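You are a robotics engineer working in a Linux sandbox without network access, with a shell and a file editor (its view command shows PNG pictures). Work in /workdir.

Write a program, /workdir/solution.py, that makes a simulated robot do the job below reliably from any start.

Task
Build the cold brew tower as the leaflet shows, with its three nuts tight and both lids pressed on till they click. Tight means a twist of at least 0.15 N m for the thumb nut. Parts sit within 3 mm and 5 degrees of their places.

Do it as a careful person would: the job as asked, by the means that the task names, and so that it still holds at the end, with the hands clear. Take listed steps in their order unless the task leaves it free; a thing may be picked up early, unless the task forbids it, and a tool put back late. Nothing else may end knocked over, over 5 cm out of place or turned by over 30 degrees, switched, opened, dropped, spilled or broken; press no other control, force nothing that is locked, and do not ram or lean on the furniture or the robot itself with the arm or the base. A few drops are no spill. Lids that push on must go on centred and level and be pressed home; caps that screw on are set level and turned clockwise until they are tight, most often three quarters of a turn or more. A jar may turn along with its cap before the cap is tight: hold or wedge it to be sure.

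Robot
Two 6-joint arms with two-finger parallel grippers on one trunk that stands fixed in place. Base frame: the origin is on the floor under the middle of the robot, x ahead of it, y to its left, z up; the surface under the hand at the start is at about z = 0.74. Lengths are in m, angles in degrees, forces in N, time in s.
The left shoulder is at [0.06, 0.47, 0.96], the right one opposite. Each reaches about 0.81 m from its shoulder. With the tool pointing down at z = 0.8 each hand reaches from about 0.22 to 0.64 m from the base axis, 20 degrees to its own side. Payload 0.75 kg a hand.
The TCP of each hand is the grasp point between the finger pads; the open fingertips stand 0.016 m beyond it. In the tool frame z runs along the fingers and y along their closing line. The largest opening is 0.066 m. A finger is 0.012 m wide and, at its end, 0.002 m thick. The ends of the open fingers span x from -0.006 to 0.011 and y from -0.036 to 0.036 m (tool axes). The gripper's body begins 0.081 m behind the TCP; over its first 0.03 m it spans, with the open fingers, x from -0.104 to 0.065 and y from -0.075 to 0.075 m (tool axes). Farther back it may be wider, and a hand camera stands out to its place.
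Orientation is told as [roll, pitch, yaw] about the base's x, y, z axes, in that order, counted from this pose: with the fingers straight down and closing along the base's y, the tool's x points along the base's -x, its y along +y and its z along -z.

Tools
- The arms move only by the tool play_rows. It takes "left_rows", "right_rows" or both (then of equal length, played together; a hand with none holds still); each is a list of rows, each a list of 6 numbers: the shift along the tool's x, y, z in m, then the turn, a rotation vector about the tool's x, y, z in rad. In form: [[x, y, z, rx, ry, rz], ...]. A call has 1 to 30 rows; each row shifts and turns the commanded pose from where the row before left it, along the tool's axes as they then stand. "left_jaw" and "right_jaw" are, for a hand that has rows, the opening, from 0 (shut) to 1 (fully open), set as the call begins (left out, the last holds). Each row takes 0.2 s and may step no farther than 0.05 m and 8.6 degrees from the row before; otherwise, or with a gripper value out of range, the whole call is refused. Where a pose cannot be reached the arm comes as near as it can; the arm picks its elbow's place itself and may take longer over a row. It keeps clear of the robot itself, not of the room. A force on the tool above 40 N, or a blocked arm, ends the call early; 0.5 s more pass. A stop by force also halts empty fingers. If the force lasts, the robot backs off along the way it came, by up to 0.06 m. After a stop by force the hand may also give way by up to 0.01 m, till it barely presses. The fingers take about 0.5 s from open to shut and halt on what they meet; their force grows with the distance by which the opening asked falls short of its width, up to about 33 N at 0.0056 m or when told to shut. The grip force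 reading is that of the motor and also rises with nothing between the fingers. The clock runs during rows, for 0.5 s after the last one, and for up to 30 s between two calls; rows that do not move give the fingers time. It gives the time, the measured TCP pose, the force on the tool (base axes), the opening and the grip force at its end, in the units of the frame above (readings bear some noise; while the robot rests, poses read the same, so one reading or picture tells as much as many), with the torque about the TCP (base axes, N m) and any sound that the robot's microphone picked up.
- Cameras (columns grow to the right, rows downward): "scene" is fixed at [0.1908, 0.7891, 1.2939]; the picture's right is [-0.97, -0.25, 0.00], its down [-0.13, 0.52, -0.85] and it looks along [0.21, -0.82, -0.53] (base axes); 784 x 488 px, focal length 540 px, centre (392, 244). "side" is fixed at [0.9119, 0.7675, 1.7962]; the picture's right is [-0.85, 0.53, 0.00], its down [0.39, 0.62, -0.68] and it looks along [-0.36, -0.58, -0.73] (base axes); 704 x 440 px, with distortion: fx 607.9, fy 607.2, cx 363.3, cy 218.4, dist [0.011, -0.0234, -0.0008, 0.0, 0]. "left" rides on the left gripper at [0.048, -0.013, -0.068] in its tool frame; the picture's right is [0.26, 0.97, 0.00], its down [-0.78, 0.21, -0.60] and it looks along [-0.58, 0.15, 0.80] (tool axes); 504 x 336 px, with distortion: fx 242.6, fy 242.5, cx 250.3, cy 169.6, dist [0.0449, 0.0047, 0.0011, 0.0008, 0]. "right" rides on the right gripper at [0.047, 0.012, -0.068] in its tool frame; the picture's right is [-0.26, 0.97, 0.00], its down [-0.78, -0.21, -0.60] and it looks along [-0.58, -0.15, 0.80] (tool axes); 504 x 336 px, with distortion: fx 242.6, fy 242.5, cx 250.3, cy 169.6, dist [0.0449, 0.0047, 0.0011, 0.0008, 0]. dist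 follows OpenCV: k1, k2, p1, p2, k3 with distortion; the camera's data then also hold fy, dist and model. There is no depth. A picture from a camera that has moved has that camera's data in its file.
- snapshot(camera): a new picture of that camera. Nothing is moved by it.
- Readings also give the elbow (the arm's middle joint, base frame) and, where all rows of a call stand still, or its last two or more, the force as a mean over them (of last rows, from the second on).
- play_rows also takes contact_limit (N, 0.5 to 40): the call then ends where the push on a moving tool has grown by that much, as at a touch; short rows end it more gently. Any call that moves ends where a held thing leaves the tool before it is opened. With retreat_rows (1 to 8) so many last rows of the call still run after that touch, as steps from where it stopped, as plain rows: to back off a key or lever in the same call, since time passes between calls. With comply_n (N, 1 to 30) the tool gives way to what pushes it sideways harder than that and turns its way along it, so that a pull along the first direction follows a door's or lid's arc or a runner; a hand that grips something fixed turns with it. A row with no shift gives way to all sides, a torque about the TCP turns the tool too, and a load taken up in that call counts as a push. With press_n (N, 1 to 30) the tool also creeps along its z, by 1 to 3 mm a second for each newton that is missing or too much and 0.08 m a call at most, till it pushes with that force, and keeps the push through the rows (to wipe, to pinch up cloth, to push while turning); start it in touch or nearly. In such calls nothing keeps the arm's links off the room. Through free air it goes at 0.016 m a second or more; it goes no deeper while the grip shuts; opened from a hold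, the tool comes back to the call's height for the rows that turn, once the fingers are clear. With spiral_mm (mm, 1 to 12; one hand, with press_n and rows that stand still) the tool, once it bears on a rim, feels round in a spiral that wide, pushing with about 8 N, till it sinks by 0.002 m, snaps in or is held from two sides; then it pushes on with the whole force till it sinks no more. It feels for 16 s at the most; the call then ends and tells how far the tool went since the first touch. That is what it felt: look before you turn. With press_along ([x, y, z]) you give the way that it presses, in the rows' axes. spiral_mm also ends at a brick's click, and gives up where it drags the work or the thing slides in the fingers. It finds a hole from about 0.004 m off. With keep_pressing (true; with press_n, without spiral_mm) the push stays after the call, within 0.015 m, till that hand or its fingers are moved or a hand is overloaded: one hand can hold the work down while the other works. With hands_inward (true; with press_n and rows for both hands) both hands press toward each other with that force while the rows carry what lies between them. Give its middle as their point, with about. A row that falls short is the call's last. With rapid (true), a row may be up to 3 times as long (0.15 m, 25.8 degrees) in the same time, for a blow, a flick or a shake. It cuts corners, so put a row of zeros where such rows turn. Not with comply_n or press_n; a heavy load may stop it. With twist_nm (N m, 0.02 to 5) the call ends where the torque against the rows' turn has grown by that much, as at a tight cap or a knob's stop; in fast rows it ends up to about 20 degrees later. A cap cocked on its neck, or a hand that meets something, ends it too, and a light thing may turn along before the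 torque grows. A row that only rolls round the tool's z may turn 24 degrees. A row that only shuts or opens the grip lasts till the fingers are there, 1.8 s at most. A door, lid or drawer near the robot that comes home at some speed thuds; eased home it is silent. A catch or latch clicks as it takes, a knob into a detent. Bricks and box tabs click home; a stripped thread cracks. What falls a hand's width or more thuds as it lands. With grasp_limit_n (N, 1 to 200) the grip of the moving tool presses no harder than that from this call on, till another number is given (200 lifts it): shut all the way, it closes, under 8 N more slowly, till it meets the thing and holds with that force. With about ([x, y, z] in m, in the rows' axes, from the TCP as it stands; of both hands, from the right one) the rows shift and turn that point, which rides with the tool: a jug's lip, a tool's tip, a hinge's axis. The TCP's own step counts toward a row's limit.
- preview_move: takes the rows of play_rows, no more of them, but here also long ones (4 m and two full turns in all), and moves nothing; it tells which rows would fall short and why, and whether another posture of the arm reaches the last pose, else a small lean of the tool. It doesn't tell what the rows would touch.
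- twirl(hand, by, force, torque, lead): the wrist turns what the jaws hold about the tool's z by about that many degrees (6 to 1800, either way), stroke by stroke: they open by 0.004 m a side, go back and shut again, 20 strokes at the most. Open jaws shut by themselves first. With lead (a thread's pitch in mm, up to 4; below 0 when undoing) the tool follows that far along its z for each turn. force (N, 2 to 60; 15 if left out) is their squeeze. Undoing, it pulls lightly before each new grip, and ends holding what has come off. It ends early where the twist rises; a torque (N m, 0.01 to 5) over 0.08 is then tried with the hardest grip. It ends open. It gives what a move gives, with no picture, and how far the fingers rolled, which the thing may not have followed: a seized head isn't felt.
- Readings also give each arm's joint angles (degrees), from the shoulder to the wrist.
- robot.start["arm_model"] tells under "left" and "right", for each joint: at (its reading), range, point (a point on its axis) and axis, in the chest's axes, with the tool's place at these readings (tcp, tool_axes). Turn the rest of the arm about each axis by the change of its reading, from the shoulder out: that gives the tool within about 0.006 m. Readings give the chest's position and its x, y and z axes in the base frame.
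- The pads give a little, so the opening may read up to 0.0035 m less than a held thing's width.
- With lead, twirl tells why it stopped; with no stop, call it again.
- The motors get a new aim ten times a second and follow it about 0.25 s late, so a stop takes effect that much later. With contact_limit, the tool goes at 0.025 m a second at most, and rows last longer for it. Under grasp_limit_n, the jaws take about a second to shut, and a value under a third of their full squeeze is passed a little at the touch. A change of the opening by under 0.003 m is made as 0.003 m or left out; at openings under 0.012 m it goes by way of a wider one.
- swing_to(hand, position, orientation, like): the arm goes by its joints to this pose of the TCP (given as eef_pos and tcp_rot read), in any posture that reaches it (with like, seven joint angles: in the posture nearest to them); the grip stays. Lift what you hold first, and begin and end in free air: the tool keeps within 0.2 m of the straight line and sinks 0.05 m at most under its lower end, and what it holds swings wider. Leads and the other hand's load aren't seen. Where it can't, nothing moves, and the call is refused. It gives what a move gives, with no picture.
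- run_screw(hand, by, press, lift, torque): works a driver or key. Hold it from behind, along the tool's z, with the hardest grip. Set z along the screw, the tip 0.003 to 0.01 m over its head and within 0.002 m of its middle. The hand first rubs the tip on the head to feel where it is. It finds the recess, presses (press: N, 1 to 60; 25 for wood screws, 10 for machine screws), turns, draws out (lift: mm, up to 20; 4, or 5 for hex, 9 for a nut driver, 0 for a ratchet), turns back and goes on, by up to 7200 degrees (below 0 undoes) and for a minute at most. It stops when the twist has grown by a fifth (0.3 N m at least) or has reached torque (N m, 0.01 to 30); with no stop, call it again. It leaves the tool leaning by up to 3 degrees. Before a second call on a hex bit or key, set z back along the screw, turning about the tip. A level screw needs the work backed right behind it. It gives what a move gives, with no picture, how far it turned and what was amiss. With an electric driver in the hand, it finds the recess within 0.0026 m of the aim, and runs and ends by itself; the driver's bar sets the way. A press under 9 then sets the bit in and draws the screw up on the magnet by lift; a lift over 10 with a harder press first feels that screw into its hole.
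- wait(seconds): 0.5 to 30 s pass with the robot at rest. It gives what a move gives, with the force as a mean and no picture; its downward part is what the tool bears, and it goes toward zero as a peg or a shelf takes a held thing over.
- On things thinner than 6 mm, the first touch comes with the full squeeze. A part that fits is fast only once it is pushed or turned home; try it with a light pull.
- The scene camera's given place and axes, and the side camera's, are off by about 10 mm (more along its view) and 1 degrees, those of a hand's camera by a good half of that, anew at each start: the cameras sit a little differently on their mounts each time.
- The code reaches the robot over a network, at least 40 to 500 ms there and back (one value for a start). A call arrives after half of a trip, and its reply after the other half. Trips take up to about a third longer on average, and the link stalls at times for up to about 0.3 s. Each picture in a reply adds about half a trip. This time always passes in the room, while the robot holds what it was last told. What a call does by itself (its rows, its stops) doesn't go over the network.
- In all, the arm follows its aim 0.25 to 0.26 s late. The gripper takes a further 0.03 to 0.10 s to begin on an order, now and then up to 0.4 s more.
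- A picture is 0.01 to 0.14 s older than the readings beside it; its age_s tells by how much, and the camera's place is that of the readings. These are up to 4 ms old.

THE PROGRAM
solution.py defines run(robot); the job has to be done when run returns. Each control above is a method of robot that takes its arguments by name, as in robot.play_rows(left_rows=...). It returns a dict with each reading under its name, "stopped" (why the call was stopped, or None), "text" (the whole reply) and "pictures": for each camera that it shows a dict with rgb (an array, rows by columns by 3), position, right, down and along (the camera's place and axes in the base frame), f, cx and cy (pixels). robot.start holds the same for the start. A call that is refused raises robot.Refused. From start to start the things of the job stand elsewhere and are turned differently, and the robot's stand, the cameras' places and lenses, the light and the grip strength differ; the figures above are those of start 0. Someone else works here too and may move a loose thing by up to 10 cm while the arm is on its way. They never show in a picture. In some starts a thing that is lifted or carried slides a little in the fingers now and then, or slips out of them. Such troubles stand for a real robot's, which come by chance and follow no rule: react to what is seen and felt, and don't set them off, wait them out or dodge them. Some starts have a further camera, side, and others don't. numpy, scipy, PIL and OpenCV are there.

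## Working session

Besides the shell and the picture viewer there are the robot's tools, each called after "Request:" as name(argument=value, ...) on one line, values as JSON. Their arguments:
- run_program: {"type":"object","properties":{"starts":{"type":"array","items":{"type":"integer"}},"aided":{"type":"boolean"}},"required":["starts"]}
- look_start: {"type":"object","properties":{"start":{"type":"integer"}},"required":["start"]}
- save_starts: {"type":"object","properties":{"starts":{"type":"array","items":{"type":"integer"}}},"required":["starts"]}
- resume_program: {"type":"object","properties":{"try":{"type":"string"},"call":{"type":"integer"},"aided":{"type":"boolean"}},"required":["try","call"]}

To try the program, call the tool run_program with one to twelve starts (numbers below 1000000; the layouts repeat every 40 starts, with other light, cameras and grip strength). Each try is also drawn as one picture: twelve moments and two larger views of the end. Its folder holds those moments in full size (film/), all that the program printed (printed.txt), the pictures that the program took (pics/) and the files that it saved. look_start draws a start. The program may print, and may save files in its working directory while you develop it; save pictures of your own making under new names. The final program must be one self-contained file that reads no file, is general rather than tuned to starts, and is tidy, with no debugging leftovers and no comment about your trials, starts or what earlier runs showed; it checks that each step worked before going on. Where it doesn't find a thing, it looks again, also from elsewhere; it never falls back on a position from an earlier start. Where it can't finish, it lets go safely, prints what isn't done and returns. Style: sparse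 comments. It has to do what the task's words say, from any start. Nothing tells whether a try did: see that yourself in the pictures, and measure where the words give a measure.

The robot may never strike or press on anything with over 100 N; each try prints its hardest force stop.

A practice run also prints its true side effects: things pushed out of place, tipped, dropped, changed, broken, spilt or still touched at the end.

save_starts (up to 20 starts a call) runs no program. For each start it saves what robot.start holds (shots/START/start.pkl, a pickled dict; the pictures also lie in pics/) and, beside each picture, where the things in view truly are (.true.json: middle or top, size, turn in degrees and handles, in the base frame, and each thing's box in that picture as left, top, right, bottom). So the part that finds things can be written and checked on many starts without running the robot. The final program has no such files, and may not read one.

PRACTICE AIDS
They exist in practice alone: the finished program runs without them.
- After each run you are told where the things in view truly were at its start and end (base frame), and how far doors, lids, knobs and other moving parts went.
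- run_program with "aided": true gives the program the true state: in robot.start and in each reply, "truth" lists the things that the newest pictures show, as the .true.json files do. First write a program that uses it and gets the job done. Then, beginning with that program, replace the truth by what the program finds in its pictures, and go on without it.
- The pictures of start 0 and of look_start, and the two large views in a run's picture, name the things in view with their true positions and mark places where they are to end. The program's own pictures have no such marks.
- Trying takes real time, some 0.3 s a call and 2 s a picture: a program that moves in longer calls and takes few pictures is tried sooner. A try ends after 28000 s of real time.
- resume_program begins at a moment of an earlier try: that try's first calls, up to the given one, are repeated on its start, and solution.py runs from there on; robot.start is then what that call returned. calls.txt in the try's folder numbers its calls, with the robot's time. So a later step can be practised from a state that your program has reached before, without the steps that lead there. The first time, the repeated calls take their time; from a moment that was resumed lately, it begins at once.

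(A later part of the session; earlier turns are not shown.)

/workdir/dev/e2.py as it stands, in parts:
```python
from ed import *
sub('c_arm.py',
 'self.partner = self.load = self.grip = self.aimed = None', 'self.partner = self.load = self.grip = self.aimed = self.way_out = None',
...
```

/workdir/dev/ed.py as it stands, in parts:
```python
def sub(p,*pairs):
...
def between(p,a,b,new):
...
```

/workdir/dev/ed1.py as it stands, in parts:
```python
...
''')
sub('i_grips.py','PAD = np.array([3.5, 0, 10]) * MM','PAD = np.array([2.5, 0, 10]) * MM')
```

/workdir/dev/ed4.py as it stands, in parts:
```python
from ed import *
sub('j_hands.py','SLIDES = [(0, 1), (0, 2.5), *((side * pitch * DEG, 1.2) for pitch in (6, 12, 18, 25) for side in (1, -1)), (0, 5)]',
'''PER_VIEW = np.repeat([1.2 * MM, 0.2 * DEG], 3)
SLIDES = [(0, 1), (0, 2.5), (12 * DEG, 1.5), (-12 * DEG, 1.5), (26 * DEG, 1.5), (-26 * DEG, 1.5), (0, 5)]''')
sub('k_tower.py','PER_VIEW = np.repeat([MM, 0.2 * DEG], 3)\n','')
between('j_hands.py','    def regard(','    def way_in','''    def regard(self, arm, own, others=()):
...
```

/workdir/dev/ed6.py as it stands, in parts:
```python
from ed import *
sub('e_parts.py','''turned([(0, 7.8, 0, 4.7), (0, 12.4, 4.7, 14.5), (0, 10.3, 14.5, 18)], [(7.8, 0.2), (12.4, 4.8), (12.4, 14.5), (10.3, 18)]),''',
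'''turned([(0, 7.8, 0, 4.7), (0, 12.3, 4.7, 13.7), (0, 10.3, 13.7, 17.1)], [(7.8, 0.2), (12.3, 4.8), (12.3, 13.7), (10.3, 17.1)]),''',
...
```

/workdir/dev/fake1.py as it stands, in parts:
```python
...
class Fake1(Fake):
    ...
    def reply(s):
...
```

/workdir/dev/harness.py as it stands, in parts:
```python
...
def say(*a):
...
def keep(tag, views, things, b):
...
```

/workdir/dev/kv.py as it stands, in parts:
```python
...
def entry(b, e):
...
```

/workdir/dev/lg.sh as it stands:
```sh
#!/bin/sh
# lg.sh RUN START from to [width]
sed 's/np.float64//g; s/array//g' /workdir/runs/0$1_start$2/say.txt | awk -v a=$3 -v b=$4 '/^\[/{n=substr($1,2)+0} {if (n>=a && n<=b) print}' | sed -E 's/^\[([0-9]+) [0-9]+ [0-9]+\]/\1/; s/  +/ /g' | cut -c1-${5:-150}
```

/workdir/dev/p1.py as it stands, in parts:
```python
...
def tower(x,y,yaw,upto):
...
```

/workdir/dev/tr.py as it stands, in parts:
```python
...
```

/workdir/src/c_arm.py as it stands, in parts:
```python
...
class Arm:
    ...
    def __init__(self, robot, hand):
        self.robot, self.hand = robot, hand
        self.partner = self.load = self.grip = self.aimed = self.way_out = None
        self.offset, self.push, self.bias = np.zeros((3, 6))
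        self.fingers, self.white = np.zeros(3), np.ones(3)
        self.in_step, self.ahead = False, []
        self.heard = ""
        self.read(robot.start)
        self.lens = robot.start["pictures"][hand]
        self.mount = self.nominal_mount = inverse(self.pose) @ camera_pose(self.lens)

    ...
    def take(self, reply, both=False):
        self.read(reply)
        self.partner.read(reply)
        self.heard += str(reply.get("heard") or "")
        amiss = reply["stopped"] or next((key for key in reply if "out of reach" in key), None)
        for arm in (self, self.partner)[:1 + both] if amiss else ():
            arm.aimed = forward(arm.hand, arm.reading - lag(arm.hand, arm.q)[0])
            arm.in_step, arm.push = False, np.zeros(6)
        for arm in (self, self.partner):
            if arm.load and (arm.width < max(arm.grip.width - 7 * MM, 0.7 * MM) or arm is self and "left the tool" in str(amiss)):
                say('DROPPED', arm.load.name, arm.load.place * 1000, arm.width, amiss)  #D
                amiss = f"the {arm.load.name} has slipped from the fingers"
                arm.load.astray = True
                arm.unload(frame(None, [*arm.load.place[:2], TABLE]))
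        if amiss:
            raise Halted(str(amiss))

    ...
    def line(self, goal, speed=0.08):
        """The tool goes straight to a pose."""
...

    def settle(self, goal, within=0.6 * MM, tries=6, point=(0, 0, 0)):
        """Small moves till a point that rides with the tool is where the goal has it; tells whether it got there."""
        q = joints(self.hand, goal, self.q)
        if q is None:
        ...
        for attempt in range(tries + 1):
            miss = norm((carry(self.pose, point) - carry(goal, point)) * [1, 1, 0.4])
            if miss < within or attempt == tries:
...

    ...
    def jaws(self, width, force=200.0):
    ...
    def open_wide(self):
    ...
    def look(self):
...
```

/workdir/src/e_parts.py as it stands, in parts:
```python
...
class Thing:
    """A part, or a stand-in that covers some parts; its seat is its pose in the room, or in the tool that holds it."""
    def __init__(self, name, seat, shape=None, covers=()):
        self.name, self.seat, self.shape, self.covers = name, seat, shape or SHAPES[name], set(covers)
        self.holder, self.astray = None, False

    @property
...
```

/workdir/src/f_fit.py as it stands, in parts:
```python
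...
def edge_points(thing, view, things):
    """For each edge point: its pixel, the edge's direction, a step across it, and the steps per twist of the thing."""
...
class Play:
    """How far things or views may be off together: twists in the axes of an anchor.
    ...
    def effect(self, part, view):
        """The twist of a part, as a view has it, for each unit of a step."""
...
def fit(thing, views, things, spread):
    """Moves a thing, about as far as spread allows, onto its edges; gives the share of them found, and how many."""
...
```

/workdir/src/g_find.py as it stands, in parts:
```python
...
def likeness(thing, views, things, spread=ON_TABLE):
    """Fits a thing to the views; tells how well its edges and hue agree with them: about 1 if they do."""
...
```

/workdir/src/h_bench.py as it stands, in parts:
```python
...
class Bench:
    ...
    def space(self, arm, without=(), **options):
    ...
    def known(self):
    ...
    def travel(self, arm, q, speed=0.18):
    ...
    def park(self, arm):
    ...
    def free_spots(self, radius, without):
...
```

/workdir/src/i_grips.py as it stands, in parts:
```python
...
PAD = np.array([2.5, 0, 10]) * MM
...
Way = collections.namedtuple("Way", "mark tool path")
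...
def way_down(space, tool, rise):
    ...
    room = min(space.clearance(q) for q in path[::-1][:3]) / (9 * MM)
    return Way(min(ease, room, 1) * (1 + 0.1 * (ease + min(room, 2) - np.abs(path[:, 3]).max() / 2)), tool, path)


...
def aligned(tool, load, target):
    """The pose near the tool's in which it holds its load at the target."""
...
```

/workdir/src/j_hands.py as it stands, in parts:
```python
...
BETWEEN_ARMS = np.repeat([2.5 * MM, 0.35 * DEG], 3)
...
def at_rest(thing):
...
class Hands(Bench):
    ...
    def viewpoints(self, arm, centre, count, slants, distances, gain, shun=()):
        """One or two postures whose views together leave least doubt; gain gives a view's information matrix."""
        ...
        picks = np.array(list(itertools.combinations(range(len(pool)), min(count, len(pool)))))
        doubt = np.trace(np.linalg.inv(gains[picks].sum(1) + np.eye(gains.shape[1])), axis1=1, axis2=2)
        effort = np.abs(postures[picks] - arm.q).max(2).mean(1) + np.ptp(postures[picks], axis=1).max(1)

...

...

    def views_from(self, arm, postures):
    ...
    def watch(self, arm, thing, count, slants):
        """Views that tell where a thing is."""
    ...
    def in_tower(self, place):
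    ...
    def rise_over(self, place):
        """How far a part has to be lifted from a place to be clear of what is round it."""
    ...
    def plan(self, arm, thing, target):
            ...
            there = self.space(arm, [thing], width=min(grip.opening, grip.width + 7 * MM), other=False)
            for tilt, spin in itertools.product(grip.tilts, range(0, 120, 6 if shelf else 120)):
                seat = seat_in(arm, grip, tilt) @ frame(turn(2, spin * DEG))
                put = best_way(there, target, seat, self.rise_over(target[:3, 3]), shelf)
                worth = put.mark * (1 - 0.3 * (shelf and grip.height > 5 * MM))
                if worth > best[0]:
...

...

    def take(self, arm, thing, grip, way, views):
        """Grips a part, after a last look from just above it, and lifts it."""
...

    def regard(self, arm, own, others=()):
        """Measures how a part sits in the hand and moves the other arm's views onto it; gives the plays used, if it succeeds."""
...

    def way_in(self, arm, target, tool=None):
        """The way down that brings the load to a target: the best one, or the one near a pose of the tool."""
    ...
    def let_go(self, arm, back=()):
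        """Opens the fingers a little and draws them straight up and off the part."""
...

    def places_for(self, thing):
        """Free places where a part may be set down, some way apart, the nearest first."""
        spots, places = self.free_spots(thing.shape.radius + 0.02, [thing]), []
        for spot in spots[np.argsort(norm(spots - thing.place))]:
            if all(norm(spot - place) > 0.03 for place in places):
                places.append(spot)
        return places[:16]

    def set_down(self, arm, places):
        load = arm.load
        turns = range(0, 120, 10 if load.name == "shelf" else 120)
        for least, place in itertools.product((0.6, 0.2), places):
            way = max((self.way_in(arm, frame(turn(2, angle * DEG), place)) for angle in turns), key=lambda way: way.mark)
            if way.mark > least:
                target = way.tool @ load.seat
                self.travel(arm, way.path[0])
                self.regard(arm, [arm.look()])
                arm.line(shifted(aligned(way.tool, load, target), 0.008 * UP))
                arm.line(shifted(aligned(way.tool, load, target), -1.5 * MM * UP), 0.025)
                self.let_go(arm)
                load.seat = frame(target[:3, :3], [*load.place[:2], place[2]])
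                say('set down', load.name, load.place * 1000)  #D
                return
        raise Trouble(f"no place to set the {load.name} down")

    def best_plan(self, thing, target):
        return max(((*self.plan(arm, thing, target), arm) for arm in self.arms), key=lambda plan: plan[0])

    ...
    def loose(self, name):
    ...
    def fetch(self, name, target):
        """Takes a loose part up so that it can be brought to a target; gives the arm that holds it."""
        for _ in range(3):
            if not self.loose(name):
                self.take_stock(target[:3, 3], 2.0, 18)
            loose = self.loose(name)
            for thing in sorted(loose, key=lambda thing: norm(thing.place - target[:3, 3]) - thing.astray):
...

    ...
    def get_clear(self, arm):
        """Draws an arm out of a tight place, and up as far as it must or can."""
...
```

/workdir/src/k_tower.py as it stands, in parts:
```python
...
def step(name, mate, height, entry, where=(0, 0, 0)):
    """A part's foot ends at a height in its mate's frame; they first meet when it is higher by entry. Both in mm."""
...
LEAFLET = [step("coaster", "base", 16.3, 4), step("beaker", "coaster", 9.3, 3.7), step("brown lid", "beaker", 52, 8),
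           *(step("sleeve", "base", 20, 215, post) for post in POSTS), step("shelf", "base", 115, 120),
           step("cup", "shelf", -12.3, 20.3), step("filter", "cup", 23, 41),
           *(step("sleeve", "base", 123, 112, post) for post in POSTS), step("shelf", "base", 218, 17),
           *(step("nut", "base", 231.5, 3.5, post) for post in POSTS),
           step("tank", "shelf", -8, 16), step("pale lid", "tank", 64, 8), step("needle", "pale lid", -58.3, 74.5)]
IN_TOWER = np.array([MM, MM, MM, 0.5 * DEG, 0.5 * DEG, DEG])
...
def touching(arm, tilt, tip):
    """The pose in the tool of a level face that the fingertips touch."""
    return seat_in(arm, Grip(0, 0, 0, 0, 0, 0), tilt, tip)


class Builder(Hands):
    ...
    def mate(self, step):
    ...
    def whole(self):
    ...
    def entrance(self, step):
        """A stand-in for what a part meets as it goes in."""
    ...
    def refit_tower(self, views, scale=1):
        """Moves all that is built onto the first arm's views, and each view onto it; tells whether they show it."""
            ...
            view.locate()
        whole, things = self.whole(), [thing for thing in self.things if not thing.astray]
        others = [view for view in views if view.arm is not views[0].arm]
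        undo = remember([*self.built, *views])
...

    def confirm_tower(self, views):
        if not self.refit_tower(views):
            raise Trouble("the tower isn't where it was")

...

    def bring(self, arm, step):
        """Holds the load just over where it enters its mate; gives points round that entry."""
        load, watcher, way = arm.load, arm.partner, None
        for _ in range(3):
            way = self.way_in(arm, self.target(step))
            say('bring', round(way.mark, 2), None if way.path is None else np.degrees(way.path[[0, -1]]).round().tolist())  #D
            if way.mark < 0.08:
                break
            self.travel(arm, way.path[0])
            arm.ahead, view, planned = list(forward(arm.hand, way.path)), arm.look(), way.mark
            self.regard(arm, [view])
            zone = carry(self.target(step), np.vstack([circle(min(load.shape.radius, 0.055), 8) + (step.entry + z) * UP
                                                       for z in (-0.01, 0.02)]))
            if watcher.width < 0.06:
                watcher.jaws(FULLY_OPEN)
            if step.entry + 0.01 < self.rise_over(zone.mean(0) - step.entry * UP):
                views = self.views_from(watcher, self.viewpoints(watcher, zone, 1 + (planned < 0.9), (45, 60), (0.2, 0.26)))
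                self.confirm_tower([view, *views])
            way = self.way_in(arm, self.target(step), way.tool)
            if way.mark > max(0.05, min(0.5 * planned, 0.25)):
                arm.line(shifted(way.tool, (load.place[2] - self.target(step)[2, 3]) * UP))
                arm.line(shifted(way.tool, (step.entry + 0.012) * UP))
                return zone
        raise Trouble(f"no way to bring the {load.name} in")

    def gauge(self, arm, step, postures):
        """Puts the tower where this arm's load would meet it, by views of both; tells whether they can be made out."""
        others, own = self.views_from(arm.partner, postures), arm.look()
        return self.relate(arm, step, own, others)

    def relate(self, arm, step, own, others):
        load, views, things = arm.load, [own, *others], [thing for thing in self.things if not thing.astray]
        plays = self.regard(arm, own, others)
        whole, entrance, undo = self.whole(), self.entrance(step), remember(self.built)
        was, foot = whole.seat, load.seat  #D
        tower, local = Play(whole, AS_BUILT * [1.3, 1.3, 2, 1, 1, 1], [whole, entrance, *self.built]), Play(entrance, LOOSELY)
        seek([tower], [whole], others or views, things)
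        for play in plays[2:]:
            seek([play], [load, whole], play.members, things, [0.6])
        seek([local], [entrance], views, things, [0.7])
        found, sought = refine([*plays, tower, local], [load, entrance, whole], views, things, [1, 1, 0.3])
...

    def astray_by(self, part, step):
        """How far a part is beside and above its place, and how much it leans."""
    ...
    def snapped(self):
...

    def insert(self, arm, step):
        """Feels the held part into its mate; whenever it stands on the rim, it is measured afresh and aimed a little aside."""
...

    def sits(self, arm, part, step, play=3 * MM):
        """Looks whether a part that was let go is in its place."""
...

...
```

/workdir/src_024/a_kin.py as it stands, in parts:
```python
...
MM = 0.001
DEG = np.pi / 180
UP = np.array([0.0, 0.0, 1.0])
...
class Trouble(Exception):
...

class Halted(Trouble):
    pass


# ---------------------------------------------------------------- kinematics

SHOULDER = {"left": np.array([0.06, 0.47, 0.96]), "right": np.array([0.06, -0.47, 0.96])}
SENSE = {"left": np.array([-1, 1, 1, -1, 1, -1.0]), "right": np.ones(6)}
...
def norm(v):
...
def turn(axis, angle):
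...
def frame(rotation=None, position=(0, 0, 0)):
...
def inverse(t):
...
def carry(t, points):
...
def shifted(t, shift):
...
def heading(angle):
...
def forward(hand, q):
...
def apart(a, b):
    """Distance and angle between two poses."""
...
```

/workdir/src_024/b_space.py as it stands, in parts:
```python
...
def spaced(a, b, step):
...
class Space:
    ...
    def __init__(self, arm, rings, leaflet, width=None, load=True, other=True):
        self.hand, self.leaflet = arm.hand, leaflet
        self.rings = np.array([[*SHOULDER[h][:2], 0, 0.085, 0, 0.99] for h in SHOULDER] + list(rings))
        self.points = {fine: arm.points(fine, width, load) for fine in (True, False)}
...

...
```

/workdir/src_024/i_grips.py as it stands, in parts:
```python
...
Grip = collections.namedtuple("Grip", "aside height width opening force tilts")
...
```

```bash
cd /workdir; sh dev/lg.sh 24 56 392 530 150; cd dev; python3 tr.py 24:56 447 456 | cut -c1-150;  python3 tr.py 24:56 514 523 | cut -c1-150; python3 ks.py 24:56:449:last 24:56:471:last 24:56:516:last 24:56:524:hand zoom=200 size=380 cols=4
```

```text
392 tower 0.82 1063 [ 2.09 0.18 -2.73] [-0.02 0.09 0.31] 0.38 [('l', (1.6)), ('r', (3.0))]
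392 CHECK beaker 0.48 209 [ 1.71 0.94 -0.39] [ 0.66 -0.47]
392 CHECKPOINT 2
392 ===== brown lid
404 inspect brown lid 1.33 [ 0.28 -0.12 -1.64] [ 375.21 -367.52 744.91]
404 plan brown lid right 0.57 (0.0155, 9, ([ 19., 25., 118., -8., 44., 146.]))
408 last look 0.17 26 0.89 [ 0.03 0.01 -0.03]
408 TROUBLE Trouble('the brown lid has moved')
417 tower 0.84 733 [-1.41 0.61 -0.36] [ 0.08 -0.05 -0.29] 0.43 [('l', (0.5)), ('r', (2.4))]
417 tower 0.84 735 [-0.02 -0.01 0.04] [-0. 0.01 0.01] 0.43 [('l', (0.0)), ('r', (0.4))]
417 tower 0.85 736 [-0. -0. 0.01] [ 0. -0. 0.] 0.43 [('l', (0.0)), ('r', (0.1))]
421 inspect brown lid 0.05 [ 0.97 -0.37 0.03] [ 376.18 -367.89 744.94]
435 stock 0.16 doubt ['brown lid'] wanted ['brown lid'] found [('brown lid', [421.0, -341.0, 744.0])]
445 inspect brown lid 1.33 [-1.14 -1.26 0.84] [ 419.6 -342.18 744.58]
445 plan brown lid right 0.58 (0.0155, 9, ([ 21., 24., 120., 1., 27., -3.]))
449 last look 0.98 149 1.11 [0.21 0.13 0.16]
455 grip 15.5 [2.42 2.52 6.55]
456 TROUBLE Trouble("the brown lid wasn't caught")
465 tower 0.84 775 [ 0.03 0.55 -0.17] [ 0.05 0. -0.08] 0.48 [('l', (0.1)), ('r', (3.2))]
465 tower 0.84 774 [-0.02 -0.02 0.07] [0. 0.01 0.02] 0.48 [('l', (0.0)), ('r', (0.3))]
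465 tower 0.84 772 [-0. 0. 0.01] [0. 0. 0.] 0.49 [('l', (0.0)), ('r', (0.0))]
469 inspect brown lid 0.93 [ 3.14 0.83 -0.05] [ 422.96 -341.21 744.69]
469 plan brown lid right 0.58 (0.0155, 9, ([ 21., 24., 119., 1., 27., -3.]))
473 last look 0.98 150 0.9 [-0.61 -0.94 0.32]
478 grip 17.8 [ 1.84 -0.96 4.55]
479 ODD play_rows {'stopped': 'stopped in row 4 (right hand): the held thing left the tool; the commanded pose is now the measured one', 'stopped in r
479 DROPPED brown lid [ 422.7 -343.26 769.21] 0.0 stopped in row 4 (right hand): the held thing left the tool; the commanded pose is now the measured 
479 TROUBLE Halted('the brown lid has slipped from the fingers')
489 tower 0.81 745 [-0.15 0.26 0.16] [0.05 0.08 0.04] 0.57 [('l', (0.3)), ('r', (2.8))]
489 tower 0.82 751 [-0.01 -0.01 0.05] [0. 0.01 0.01] 0.58 [('l', (0.7)), ('r', (0.8))]
489 tower 0.82 752 [ 0.01 -0.02 0. ] [-0.02 -0.01 0.01] 0.56 [('l', (0.1)), ('r', (0.1))]
503 stock 0.16 doubt ['brown lid'] wanted ['brown lid'] found [('brown lid', [422.0, -347.0, 745.0])]
513 inspect brown lid 1.3 [-0.22 -0.92 -0.69] [ 422.26 -347.91 744.33]
513 plan brown lid right 0.58 (0.0155, 9, ([ 21., 24., 120., -1., 27., 4.]))
517 last look 0.99 152 1.06 [0.31 0.06 0.2 ]
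522 grip 17.8 [ 2.37 -0.54 3.99]
524 in hand 1 0.93 117 pad [3.8 0.49 2.15] foot [3.84 0.44 2.2 ] [ 0.13 0.41 -0.64] 17.8
524 bring 0.67 [[59.0, 29.0, 58.0, 2.0, 83.0, -5.0], [59.0, 36.0, 79.0, 2.0, 55.0, -6.0]]
527 in hand 1 0.85 104 pad [-0.02 -0.01 -0.58] foot [ 0.95 0.64 -0.73] [-1.05 -3.65 0.18] 17.8
447 862 play_ r r21 j pos [ 412.1 -330.8  839.4] q [ 21.  14. 117.   1.  42.  -6.] F [4.2, 2.2, -1.7] w 0.0289 
448 864 play_ r r7 j pos [ 411.8 -331.6  791.1] q [ 21.  21. 119.   1.  33.  -6.] F [-0.2, 1.7, 1.8] w 0.0289 
449 0 snaps right
450 865 play_ r r2 j pos [ 413.4 -330.5  782.2] q [ 21.  22. 119.   1.  32.  -6.] F [-4.5, -1.0, 1.6] w 0.0289 
451 866 play_ r r2 j pos [ 413.5 -330.8  782.1] q [ 21.  22. 119.   1.  32.  -7.] F [-3.6, -0.6, 1.1] w 0.0289 
452 868 play_ r r4 j pos [ 414.8 -331.2  774.8] q [ 21.  24. 119.   1.  30.  -6.] F [-3.9, -2.2, 18.2] w 0.0289 
453 869 play_ r r2 j pos [ 415.5 -330.7  775.3] q [ 21.  24. 119.   1.  31.  -6.] F [-10.2, -4.0, 18.2] w 0.0289 
454 870 play_ r r2 j pos [ 415.7 -330.8  775.2] q [ 21.  24. 119.   1.  30.  -6.] F [-4.5, -2.3, 19.8] w 0.0289 
455 871 play_ r r1 j0.0 pos [ 415.7 -328.8  775.9] q [ 21.  23. 119.   1.  30.  -6.] F [-5.7, -1.6, 19.3] w 0.0155 
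456 872 play_ r r1 j0.43 pos [ 414.6 -325.8  775.5] q [ 22.  24. 119.   1.  30.  -6.] F [-3.7, 0.4, 18.7] w 0.0285 
514 988 play_ r r1 j0.43 pos [ 429.9 -316.5  839.1] q [ 33.  28.  98. -23.  68. 144.] F [-3.4, -2.0, -0.3] w 0.0289 
515 992 play_ r r20 j pos [ 416.4 -336.7  839. ] q [ 21.  14. 117.  -0.  42.   1.] F [4.0, 1.1, -2.1] w 0.0289 
516 994 play_ r r7 j pos [ 416.9 -336.5  790.4] q [ 21.  21. 118.  -1.  34.   1.] F [0.3, 1.4, 3.3] w 0.0289 
517 0 snaps right
518 995 play_ r r2 j pos [ 416.9 -336.8  781.4] q [ 21.  23. 119.  -1.  32.   1.] F [-0.3, 0.1, 2.9] w 0.0289 
519 997 play_ r r4 j pos [ 417.9 -336.3  774.6] q [ 21.  24. 119.  -1.  31.   1.] F [-4.7, -1.1, 15.3] w 0.0289 
520 998 play_ r r2 j pos [ 418.3 -336.2  774.5] q [ 21.  24. 119.  -0.  30.   1.] F [-6.2, -2.0, 18.1] w 0.0289 
521 999 play_ r r2 j pos [ 418.7 -336.1  774.3] q [ 21.  24. 119.  -0.  30.   1.] F [-13.7, -4.1, 19.5] w 0.0292 
522 1000 play_ r r1 j0.0 pos [ 419.9 -337.6  773.1] q [ 20.  24. 119.  -1.  30.   0.] F [-7.9, -2.1, 13.6] w 0.0178 
523 1002 play_ r r10 j pos [ 420.4 -339.   841.3] q [ 20.  14. 116.  -1.  42.   0.] F [-0.8, 0.3, -4.4] w 0.0178 
```

View /workdir/pics/m.png

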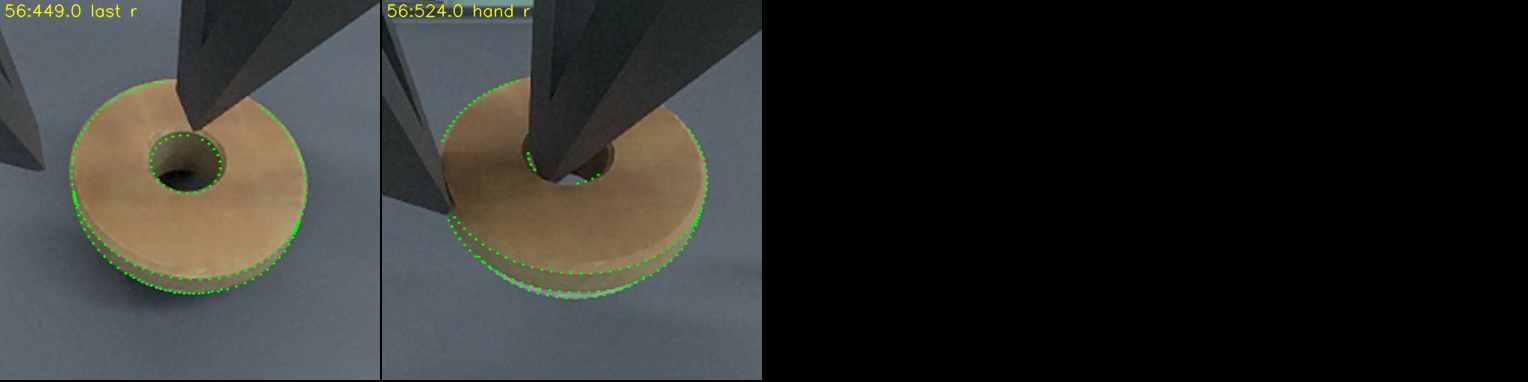

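```bash
cd /workdir/dev; python3 - <<'F'
from ed import *
sub('a_kin.py','''class Halted(Trouble):
    pass
''','''class Halted(Trouble):
    pass


class Awkward(Trouble):
    """A part sits in the hand so that it has to be taken anew."""
''')
sub('c_arm.py','amiss = reply["stopped"] or','amiss = reply.get("stopped") or',
'''            miss = norm((carry(self.pose, point) - carry(goal, point)) * [1, 1, 0.4])''','''            miss = norm((carry(self.pose, point) - carry(goal, point)) * [1, 1, upright])''',
'def settle(self, goal, within=0.6 * MM, tries=6, point=(0, 0, 0)):','def settle(self, goal, within=0.6 * MM, tries=6, point=(0, 0, 0), upright=0.4):',
'        self.in_step, self.ahead = False, []\n','        self.in_step, self.ahead, self.snags = False, [], []\n')
sub('b_space.py','        self.hand, self.leaflet = arm.hand, leaflet\n','        self.hand, self.snags, self.leaflet = arm.hand, arm.snags, leaflet\n')
sub('i_grips.py','''    return Way(min(ease, room, 1) * (1 + 0.1 * (ease + min(room, 2) - np.abs(path[:, 3]).max() / 2)), tool, path)''',
'''    mark = min(ease, room, 1) * (1 + 0.1 * (ease + min(room, 2) - np.abs(path[:, 3]).max() / 2))
    snagged = any(np.less(apart(tool, snag), [0.03, 35 * DEG]).all() for snag in space.snags)
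    return Way(mark * (0.6 if snagged else 1), tool, path)''')
sub('e_parts.py','        self.holder, self.astray = None, False\n','        self.holder, self.astray, self.home = None, False, None\n')
sub('j_hands.py','range(0, 120, 6 if shelf else 120)','range(0, 120, 5 if shelf else 120)',
'worth = put.mark * (1 - 0.3 * (shelf and grip.height > 5 * MM))','worth = put.mark * grip.worth')
between('j_hands.py','    def take(self, arm, thing','    def regard(','''    def reach_for(self, arm, thing, seat, views):
        """Puts the open fingers round a part, after a last look from just above it; tells whether they got down."""
        rise = thing.top - carry(thing.pose @ inverse(seat), PAD)[2] + 0.02
        arm.line(shifted(thing.pose @ inverse(seat), rise * UP))
        view, was = arm.look(), thing.seat
        share, count = fit(thing, [view], self.things, at_rest(thing))
        score = likeness(thing, [view, *views], self.things, 0.5 * at_rest(thing))
        say('last look', round(share, 2), count, round(score, 2), (thing.place - was[:3, 3]) * 1000); keep('last', [view], [thing], self)  #D
        if share < (0.2 if thing.shape.glass else 0.35) or score < 0.5:
            thing.seat = was
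            raise Trouble(f"the {thing.name} has moved")
        goal = thing.pose @ inverse(seat)
        arm.settle(shifted(goal, (rise - 0.009) * UP), 0.7 * MM, 4, PAD)
        arm.line(goal, 0.04)
        for _ in range(3):
            say('reach', (carry(arm.pose, PAD) - carry(goal, PAD)) * 1000, arm.force)  #D
            if carry(arm.pose, PAD)[2] > carry(goal, PAD)[2] + 1.8 * MM and arm.force[2] > 7:
                return False
            if arm.settle(goal, 1.2 * MM, 0, PAD, 0.8):
                break
            arm.settle(goal, 0.0, 1, PAD)
        return True

    def take(self, arm, thing, grip, way, views):
        """Grips a part and lifts it."""
        seat, opening, lift = inverse(way.tool) @ thing.pose, self.opening(thing, grip), self.rise_over(thing.place)
        self.park(arm.partner)
        arm.jaws(opening)
        self.travel(arm, way.path[0])
        caught = self.reach_for(arm, thing, seat, views) or self.reach_for(arm, thing, seat, [])
        if caught:
            arm.jaws(0, grip.force)
            say('grip', round(arm.width * 1000, 1), (carry(arm.pose, PAD) - carry(thing.pose @ inverse(seat), PAD)) * 1000)  #D
            caught = max(grip.width - 4.5 * MM, 0.7 * MM) < arm.width < grip.width + 3.5 * MM
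        if not caught:
            arm.snags.append(arm.pose)
            arm.jaws(opening)
            raise Trouble(f"the {thing.name} wasn't caught")
        if thing.name == "shelf" and not self.in_tower(thing.place):
            thing.home = thing.place
        thing.seat = inverse(arm.pose) @ thing.pose
        thing.seat[1, 3] = (thing.seat[1, 3] + seat[1, 3]) / 2
        thing.holder, arm.load, arm.grip = arm, thing, grip
        arm.line(shifted(arm.pose, lift * UP), 0.06)
        self.regard(arm, arm.look())

''')
between('j_hands.py','    def places_for(','    def best_plan(','''    def places_for(self, thing):
        """Free places where a part may be set down, some way apart, the nearest first."""
        spots, places = self.free_spots(thing.shape.radius + 0.02, [thing]), []
        for spot in spots[np.argsort(norm(spots - thing.place))]:
            if all(norm(spot - place) > 0.03 for place in places):
                places.append(spot)
        return places[:16]

    def set_down(self, arm, places):
        load = arm.load
        turns = range(0, 120, 10 if load.name == "shelf" else 120)
        for least, place in itertools.product((0.6, 0.2), places):
            way = max((self.way_in(arm, frame(turn(2, angle * DEG), place)) for angle in turns), key=lambda way: way.mark)
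            if way.mark > least:
                target = way.tool @ load.seat
                self.travel(arm, way.path[0])
                others = self.watch(arm.partner, load, 1, (60, 75))
                self.regard(arm, arm.look(), others)
                arm.line(shifted(aligned(way.tool, load, target), 0.008 * UP))
                arm.line(shifted(aligned(way.tool, load, target), -1.5 * MM * UP), 0.025)
                self.let_go(arm)
                load.seat = frame(target[:3, :3], [*load.place[:2], place[2]])
                say('set down', load.name, load.place * 1000)  #D
                return
        raise Trouble(f"no place to set the {load.name} down")

''')
sub('j_hands.py','''        """Takes a loose part up so that it can be brought to a target; gives the arm that holds it."""
''','''        """Takes a loose part up so that it can be brought to a target; gives the arm that holds it."""
        for thing in self.loose(name):
            if thing.holder:
                return thing.holder
''')
F
```

```text
(no output)
```

```bash
cd /workdir/dev; python3 - <<'F'
from ed import *
sub('c_arm.py','[1, 1, upright])','[1, 1, 0.4])','point=(0, 0, 0), upright=0.4):','point=(0, 0, 0)):')
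between('j_hands.py','''        for _ in range(3):
            say('reach',''','    def take(self','''        for _ in range(3):
            miss = carry(arm.pose, PAD) - carry(goal, PAD)
            say('reach', miss * 1000, arm.force)  #D
            blocked = miss[2] > 1.8 * MM and arm.force[2] > 7
            if blocked or norm(miss * [1, 1, 0.7]) < 1.2 * MM:
                break
            arm.settle(goal, 0.0, 1)
        return not blocked

''')
sub('j_hands.py',"axis1=1, axis2=2)\n","axis1=1, axis2=2) + 0.03\n")
sub('k_tower.py','''        whole, things = self.whole(), [thing for thing in self.things if not thing.astray]
''','''        whole, things = self.whole(), self.known()
''','''        load, views, things = arm.load, [own, *others], [thing for thing in self.things if not thing.astray]
''','''        load, views, things = arm.load, [own, *others], self.known()
''','Grip(0, 0, 0, 0, 0, 0)','Grip()',
'''        if not self.refit_tower(views):
''','''        if not (self.refit_tower(views) or self.refit_tower(views, 3)):
''')
between('k_tower.py','    def bring(','    def relate(','''    def vantage(self, arm, step, shun):
        """Two postures from which the other arm best sees how this arm's load lies against the tower."""
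        load, things = arm.load, self.known()
        near = abs(self.astray_by(load, step)[1] - step.entry) < 0.025
        parts, size = (load, self.entrance(step) if near else self.whole()), 5 + (load.name == "shelf")

        def gain(view):
            plays = [Play(load, np.repeat([3 * MM, 3 * DEG], 3)), Play(load, BETWEEN_ARMS, [view])]
            slopes = np.vstack([edge_points(part, view, things)[3] @ np.hstack([play.effect(part, view) for play in plays])
                                for part in parts])
            both = 0.2 * slopes.T @ slopes + np.diag(np.repeat([0, 1], 6))
            return (both[:6, :6] - both[:6, 6:] @ np.linalg.solve(both[6:, 6:], both[6:, :6]))[:size, :size]

        arm.partner.open_wide()
        return self.viewpoints(arm.partner, load.place - 0.03 * UP * (not near), 2, (50, 65, 78, 90),
                               (0.15, 0.19, 0.24, 0.3), gain, shun)

    def gauge(self, arm, step, postures=()):
        """Measures the load against the tower, from other postures if need be; gives those that served."""
        shun = []
        for _ in range(3):
            postures = postures or self.vantage(arm, step, shun)
            others = self.views_from(arm.partner, postures)
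            if self.relate(arm, step, arm.look(), others):
                return postures
            shun, postures = shun + postures, []
        raise Trouble(f"the {arm.load.name} and the tower can't be made out")

''')
sub('k_tower.py','''    def relate(self, arm, step, own, others):
''','''    def relate(self, arm, step, own, others):
        """Puts the tower where this arm's load would meet it, by views of both; tells whether they show them."""
''')
between('k_tower.py','    def insert(','    def sits(','''    def bring(self, arm, step):
        """Holds the load just over where it enters its mate."""
        load = arm.load
        for _ in range(3):
            way = self.way_in(arm, self.target(step))
            say('bring', round(way.mark, 2), None if way.path is None else np.degrees(way.path[[0, -1]]).round().tolist())  #D
            if way.mark < 0.08:
                break
            self.travel(arm, way.path[0])
            arm.ahead, planned = list(forward(arm.hand, way.path)), way.mark
            if self.astray_by(load, step)[1] > step.entry + 0.035:
                self.gauge(arm, step)
            else:
                self.regard(arm, arm.look())
            way = self.way_in(arm, self.target(step), way.tool)
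            if way.mark > max(0.05, min(0.5 * planned, 0.25)):
                arm.line(shifted(way.tool, max(self.astray_by(load, step)[1], step.entry + 0.012) * UP))
                arm.line(shifted(way.tool, (step.entry + 0.012) * UP))
                return
        raise Awkward(f"no way to bring the {load.name} in")

    def insert(self, arm, step):
        """Feels the held part into its mate; whenever it stands on the rim, it is measured afresh and aimed a little aside."""
        load, watcher, postures = arm.load, arm.partner, []
        depth, inside = max(step.entry - 0.007, -1.5 * MM), max(step.entry - 4 * MM, step.entry / 2)
        self.bring(arm, step)
        for attempt in range(16):
            postures = self.gauge(arm, step, postures if attempt % 3 else [])
            way = self.way_in(arm, self.target(step), arm.pose)
            say('off', (load.place - self.target(step)[:3, 3]) * 1000, round(np.degrees(apart(arm.pose, way.tool)[1]), 1), round(way.mark, 2))  #D
            if way.mark < 0.02 or apart(arm.pose, way.tool)[1] > 8 * DEG:
                self.get_clear(arm)
                self.bring(arm, step)
                postures = []
                continue
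            tool = shifted(way.tool, np.clip(0.25 * (attempt - 2), 0, 1.2) * MM * heading(2.4 * attempt))
            if apart(arm.pose, tool)[1] > 2 * DEG:
                arm.line(shifted(tool, (step.entry + 0.008) * UP), 0.04)
            arm.settle(shifted(tool, (step.entry + 0.004) * UP), 0.5 * MM, 6, load.seat[:3, 3])
            was = load.place - self.target(step)[:3, 3]  #D
            arm.line(shifted(tool, depth * UP), 0.025)
            say('probed', was * 1000, (load.place - self.target(step)[:3, 3] - step.entry * UP) * 1000, arm.force)  #D
            if self.astray_by(load, step)[1] < inside + 2 * MM:
                self.gauge(arm, step, sorted(postures, key=lambda q: np.abs(q - watcher.q).max()))
            beside, above, slant = self.astray_by(load, step)
            say('in?', np.array([beside * 1000, (above - step.entry) * 1000, np.degrees(slant)]))  #D
            if beside < 4 * MM and above + min(load.shape.radius, 0.055) * max(slant - DEG, 0) < inside or self.snapped():
                return
            arm.line(shifted(tool, (step.entry + 0.01) * UP), 0.04)
        raise Awkward(f"the {step.name} doesn't go in")

    def lower(self, arm, step):
        """Lowers the load in stages, and eases it where it sticks."""
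        load = arm.load
        for _ in range(4):
            goal = aligned(arm.pose, load, self.target(step))
            for height in spaced(max(self.astray_by(load, step)[1], -MM), -1.5 * MM, 0.04)[1:]:
                arm.line(shifted(goal, height * UP), 0.04)
                say('lower', round(height * 1000), (load.place - self.target(step)[:3, 3] - height * UP) * 1000, arm.force)  #D
                if self.astray_by(load, step)[1] > height + 7 * MM:
                    break
            if self.astray_by(load, step)[1] < 6 * MM or self.snapped():
                return
            arm.line(shifted(arm.pose, 3 * MM * UP), 0.025)
            self.gauge(arm, step)
        raise Trouble(f"the {step.name} sticks on its way down")

''')
F
cat > /workdir/dev/c1.py <<'F'
# offline test of the seated check: positives and negatives
from ks import *
from g1 import *
sol.keep=lambda *a:0
def setup2(r,s,e,L):
    b,K,_=load(r,s); V,T,O=entry(b,e)
    b.things=T+O; base=[t for t in b.things if t.name=='base'][0]
    for a in b.arms: a.load=None
    n=sum('=====' in l for l in L[:e[0]])-1
    b.built=[base]
    for st in LEAFLET[:n]:
        tg=b.target(st); b.built.append(min((t for t in b.things if t.name==st.name and t not in b.built),key=lambda t:norm(t.place-tg[:3,3])))
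    return b,n,V,T[0]
if __name__=='__main__':
  for s in sys.argv[1].split(','):
    b,K,L=load('24',s)
    for e in K:
        if e[1]!='check': continue
        b,n,V,part=setup2('24',s,e,L); st=LEAFLET[n]; lines=[]
        sol.say=lambda *a:lines.append(' '.join(map(str,a)))
        ok=b.refit_tower(V)
        part.seat=b.target(st); sp=IN_TOWER*[2,2,2,4,4,1]
        sc=likeness(part,V,b.things,sp); off=b.astray_by(part,st)
        neg=None
        if n<18:
            b.built.append(part); part.seat=b.target(st); nx=LEAFLET[n+1]
            t=Thing(nx.name,b.target(nx)); neg=round(likeness(t,V,b.things+[t],sp),2); o2=b.astray_by(t,nx)
        print(s,L[e[0]-1].split()[0],st.name,len(V),ok,lines[0].split()[1],'old',L[e[0]-1].split(st.name)[1].split()[0],'like',round(sc,2),np.array([off[0]*1000,off[1]*1000,np.degrees(off[2])]).round(1),'| neg',n<18 and nx.name,neg,flush=True)
F
cd /workdir/dev; export OMP_NUM_THREADS=1; (python3 c1.py 53,54,56,57,58,59,62 > /tmp/c1a.txt & python3 c1.py 55,60,61 > /tmp/c1b.txt; wait); cat /tmp/c1a.txt /tmp/c1b.txt | sort -k3,3 -s
```

```text
Traceback (most recent call last):
  File "/workdir/dev/c1.py", line 21, in <module>
    ok=b.refit_tower(V)
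  File "/workdir/src/k_tower.py", line 57, in refit_tower
    view.locate()
    ~~~~~~~~~~~^^
  File "/workdir/src/d_view.py", line 33, in locate
    self.tools = {a.hand: forward(a.hand, self.readings[a.hand] + a.offset) for a in (arm, arm.partner)}
                                          ^^^^^^^^^^^^^
AttributeError: 'KV' object has no attribute 'readings'
Traceback (most recent call last):
  File "/workdir/dev/c1.py", line 21, in <module>
    ok=b.refit_tower(V)
  File "/workdir/src/k_tower.py", line 57, in refit_tower
    view.locate()
    ~~~~~~~~~~~^^
  File "/workdir/src/d_view.py", line 33, in locate
    self.tools = {a.hand: forward(a.hand, self.readings[a.hand] + a.offset) for a in (arm, arm.partner)}
                                          ^^^^^^^^^^^^^
AttributeError: 'KV' object has no attribute 'readings'
```

```bash
cd /workdir/dev; cat kv.py
```

```text
# kv.py RUN [start] idx...   : shows KEEP entries with overlays
from lib import *
class KV(View):
    def __init__(s, b, hand, png, pose, tools, widths):
        arm = dict(zip(SHOULDER, b.arms))[hand]; p = arm.lens
        s.arm, s.rgb = arm, cv2.imdecode(png, 1)
        s.focal = np.array([p["f"], p.get("fy", p["f"])]); s.centre = np.array([p["cx"], p["cy"]]); s.bend = np.asarray(p.get("dist", np.zeros(5)), float)
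        s.pose, s.eye, s.tools, s.widths = pose, pose[:3, 3], tools, widths
def rd(n, s=None): return glob.glob(f'/workdir/runs/{int(n):03d}_start{"*" if s is None else s}')[0]
def anyb(d):
    c = sorted(glob.glob(d + '/cp_*.pkl')) + glob.glob(d + '/last.pkl') + [f'/workdir/dev/b{d.split("start")[-1]}.pkl']
    return pickle.load(open(c[0], 'rb'))
def entry(b, e):
    line, tag, vs, ts, os_ = e[:5]; arms = dict(zip(SHOULDER, b.arms))
    def mk(name, seat, holder, shape=None):
        t = Thing(name, seat, shape); t.holder = holder and arms[holder]; return t
    return [KV(b, *v) for v in vs], [mk(*t) for t in ts], [mk(*t) for t in os_]
if __name__ == '__main__':
    a = sys.argv[1].split(':'); d = rd(*a); b = anyb(d); K = pickle.load(open(d + '/keep.pkl', 'rb'))
    if len(sys.argv) == 2:
        print(' | '.join(f'{i} {e[1]} {e[3][0][0]} L{e[0]}' for i, e in enumerate(K))); sys.exit()
    opts = dict(x.split('=') for x in sys.argv[2:] if '=' in x); ims = []; labs = []
    for x in sys.argv[2:]:
        if '=' in x: continue
        i, *j = x.split('.'); V, T, O = entry(b, K[int(i)])
        for k, v in enumerate(V):
            if j and str(k) not in j[0]: continue
            ims.append(upright(v) if 'full' in opts else overlay(v, [] if 'bare' in opts else T, T[0], size=int(opts.get('size', 300)), zoom=float(opts['zoom']) if 'zoom' in opts else None, others=T + O))
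            labs.append(f'{i}.{k} {K[int(i)][1]} {v.arm.hand[0]}')
    mont(ims, int(opts.get('cols', min(len(ims), 2 if 'full' in opts else 4))), '/workdir/pics/m.png', labs)
```

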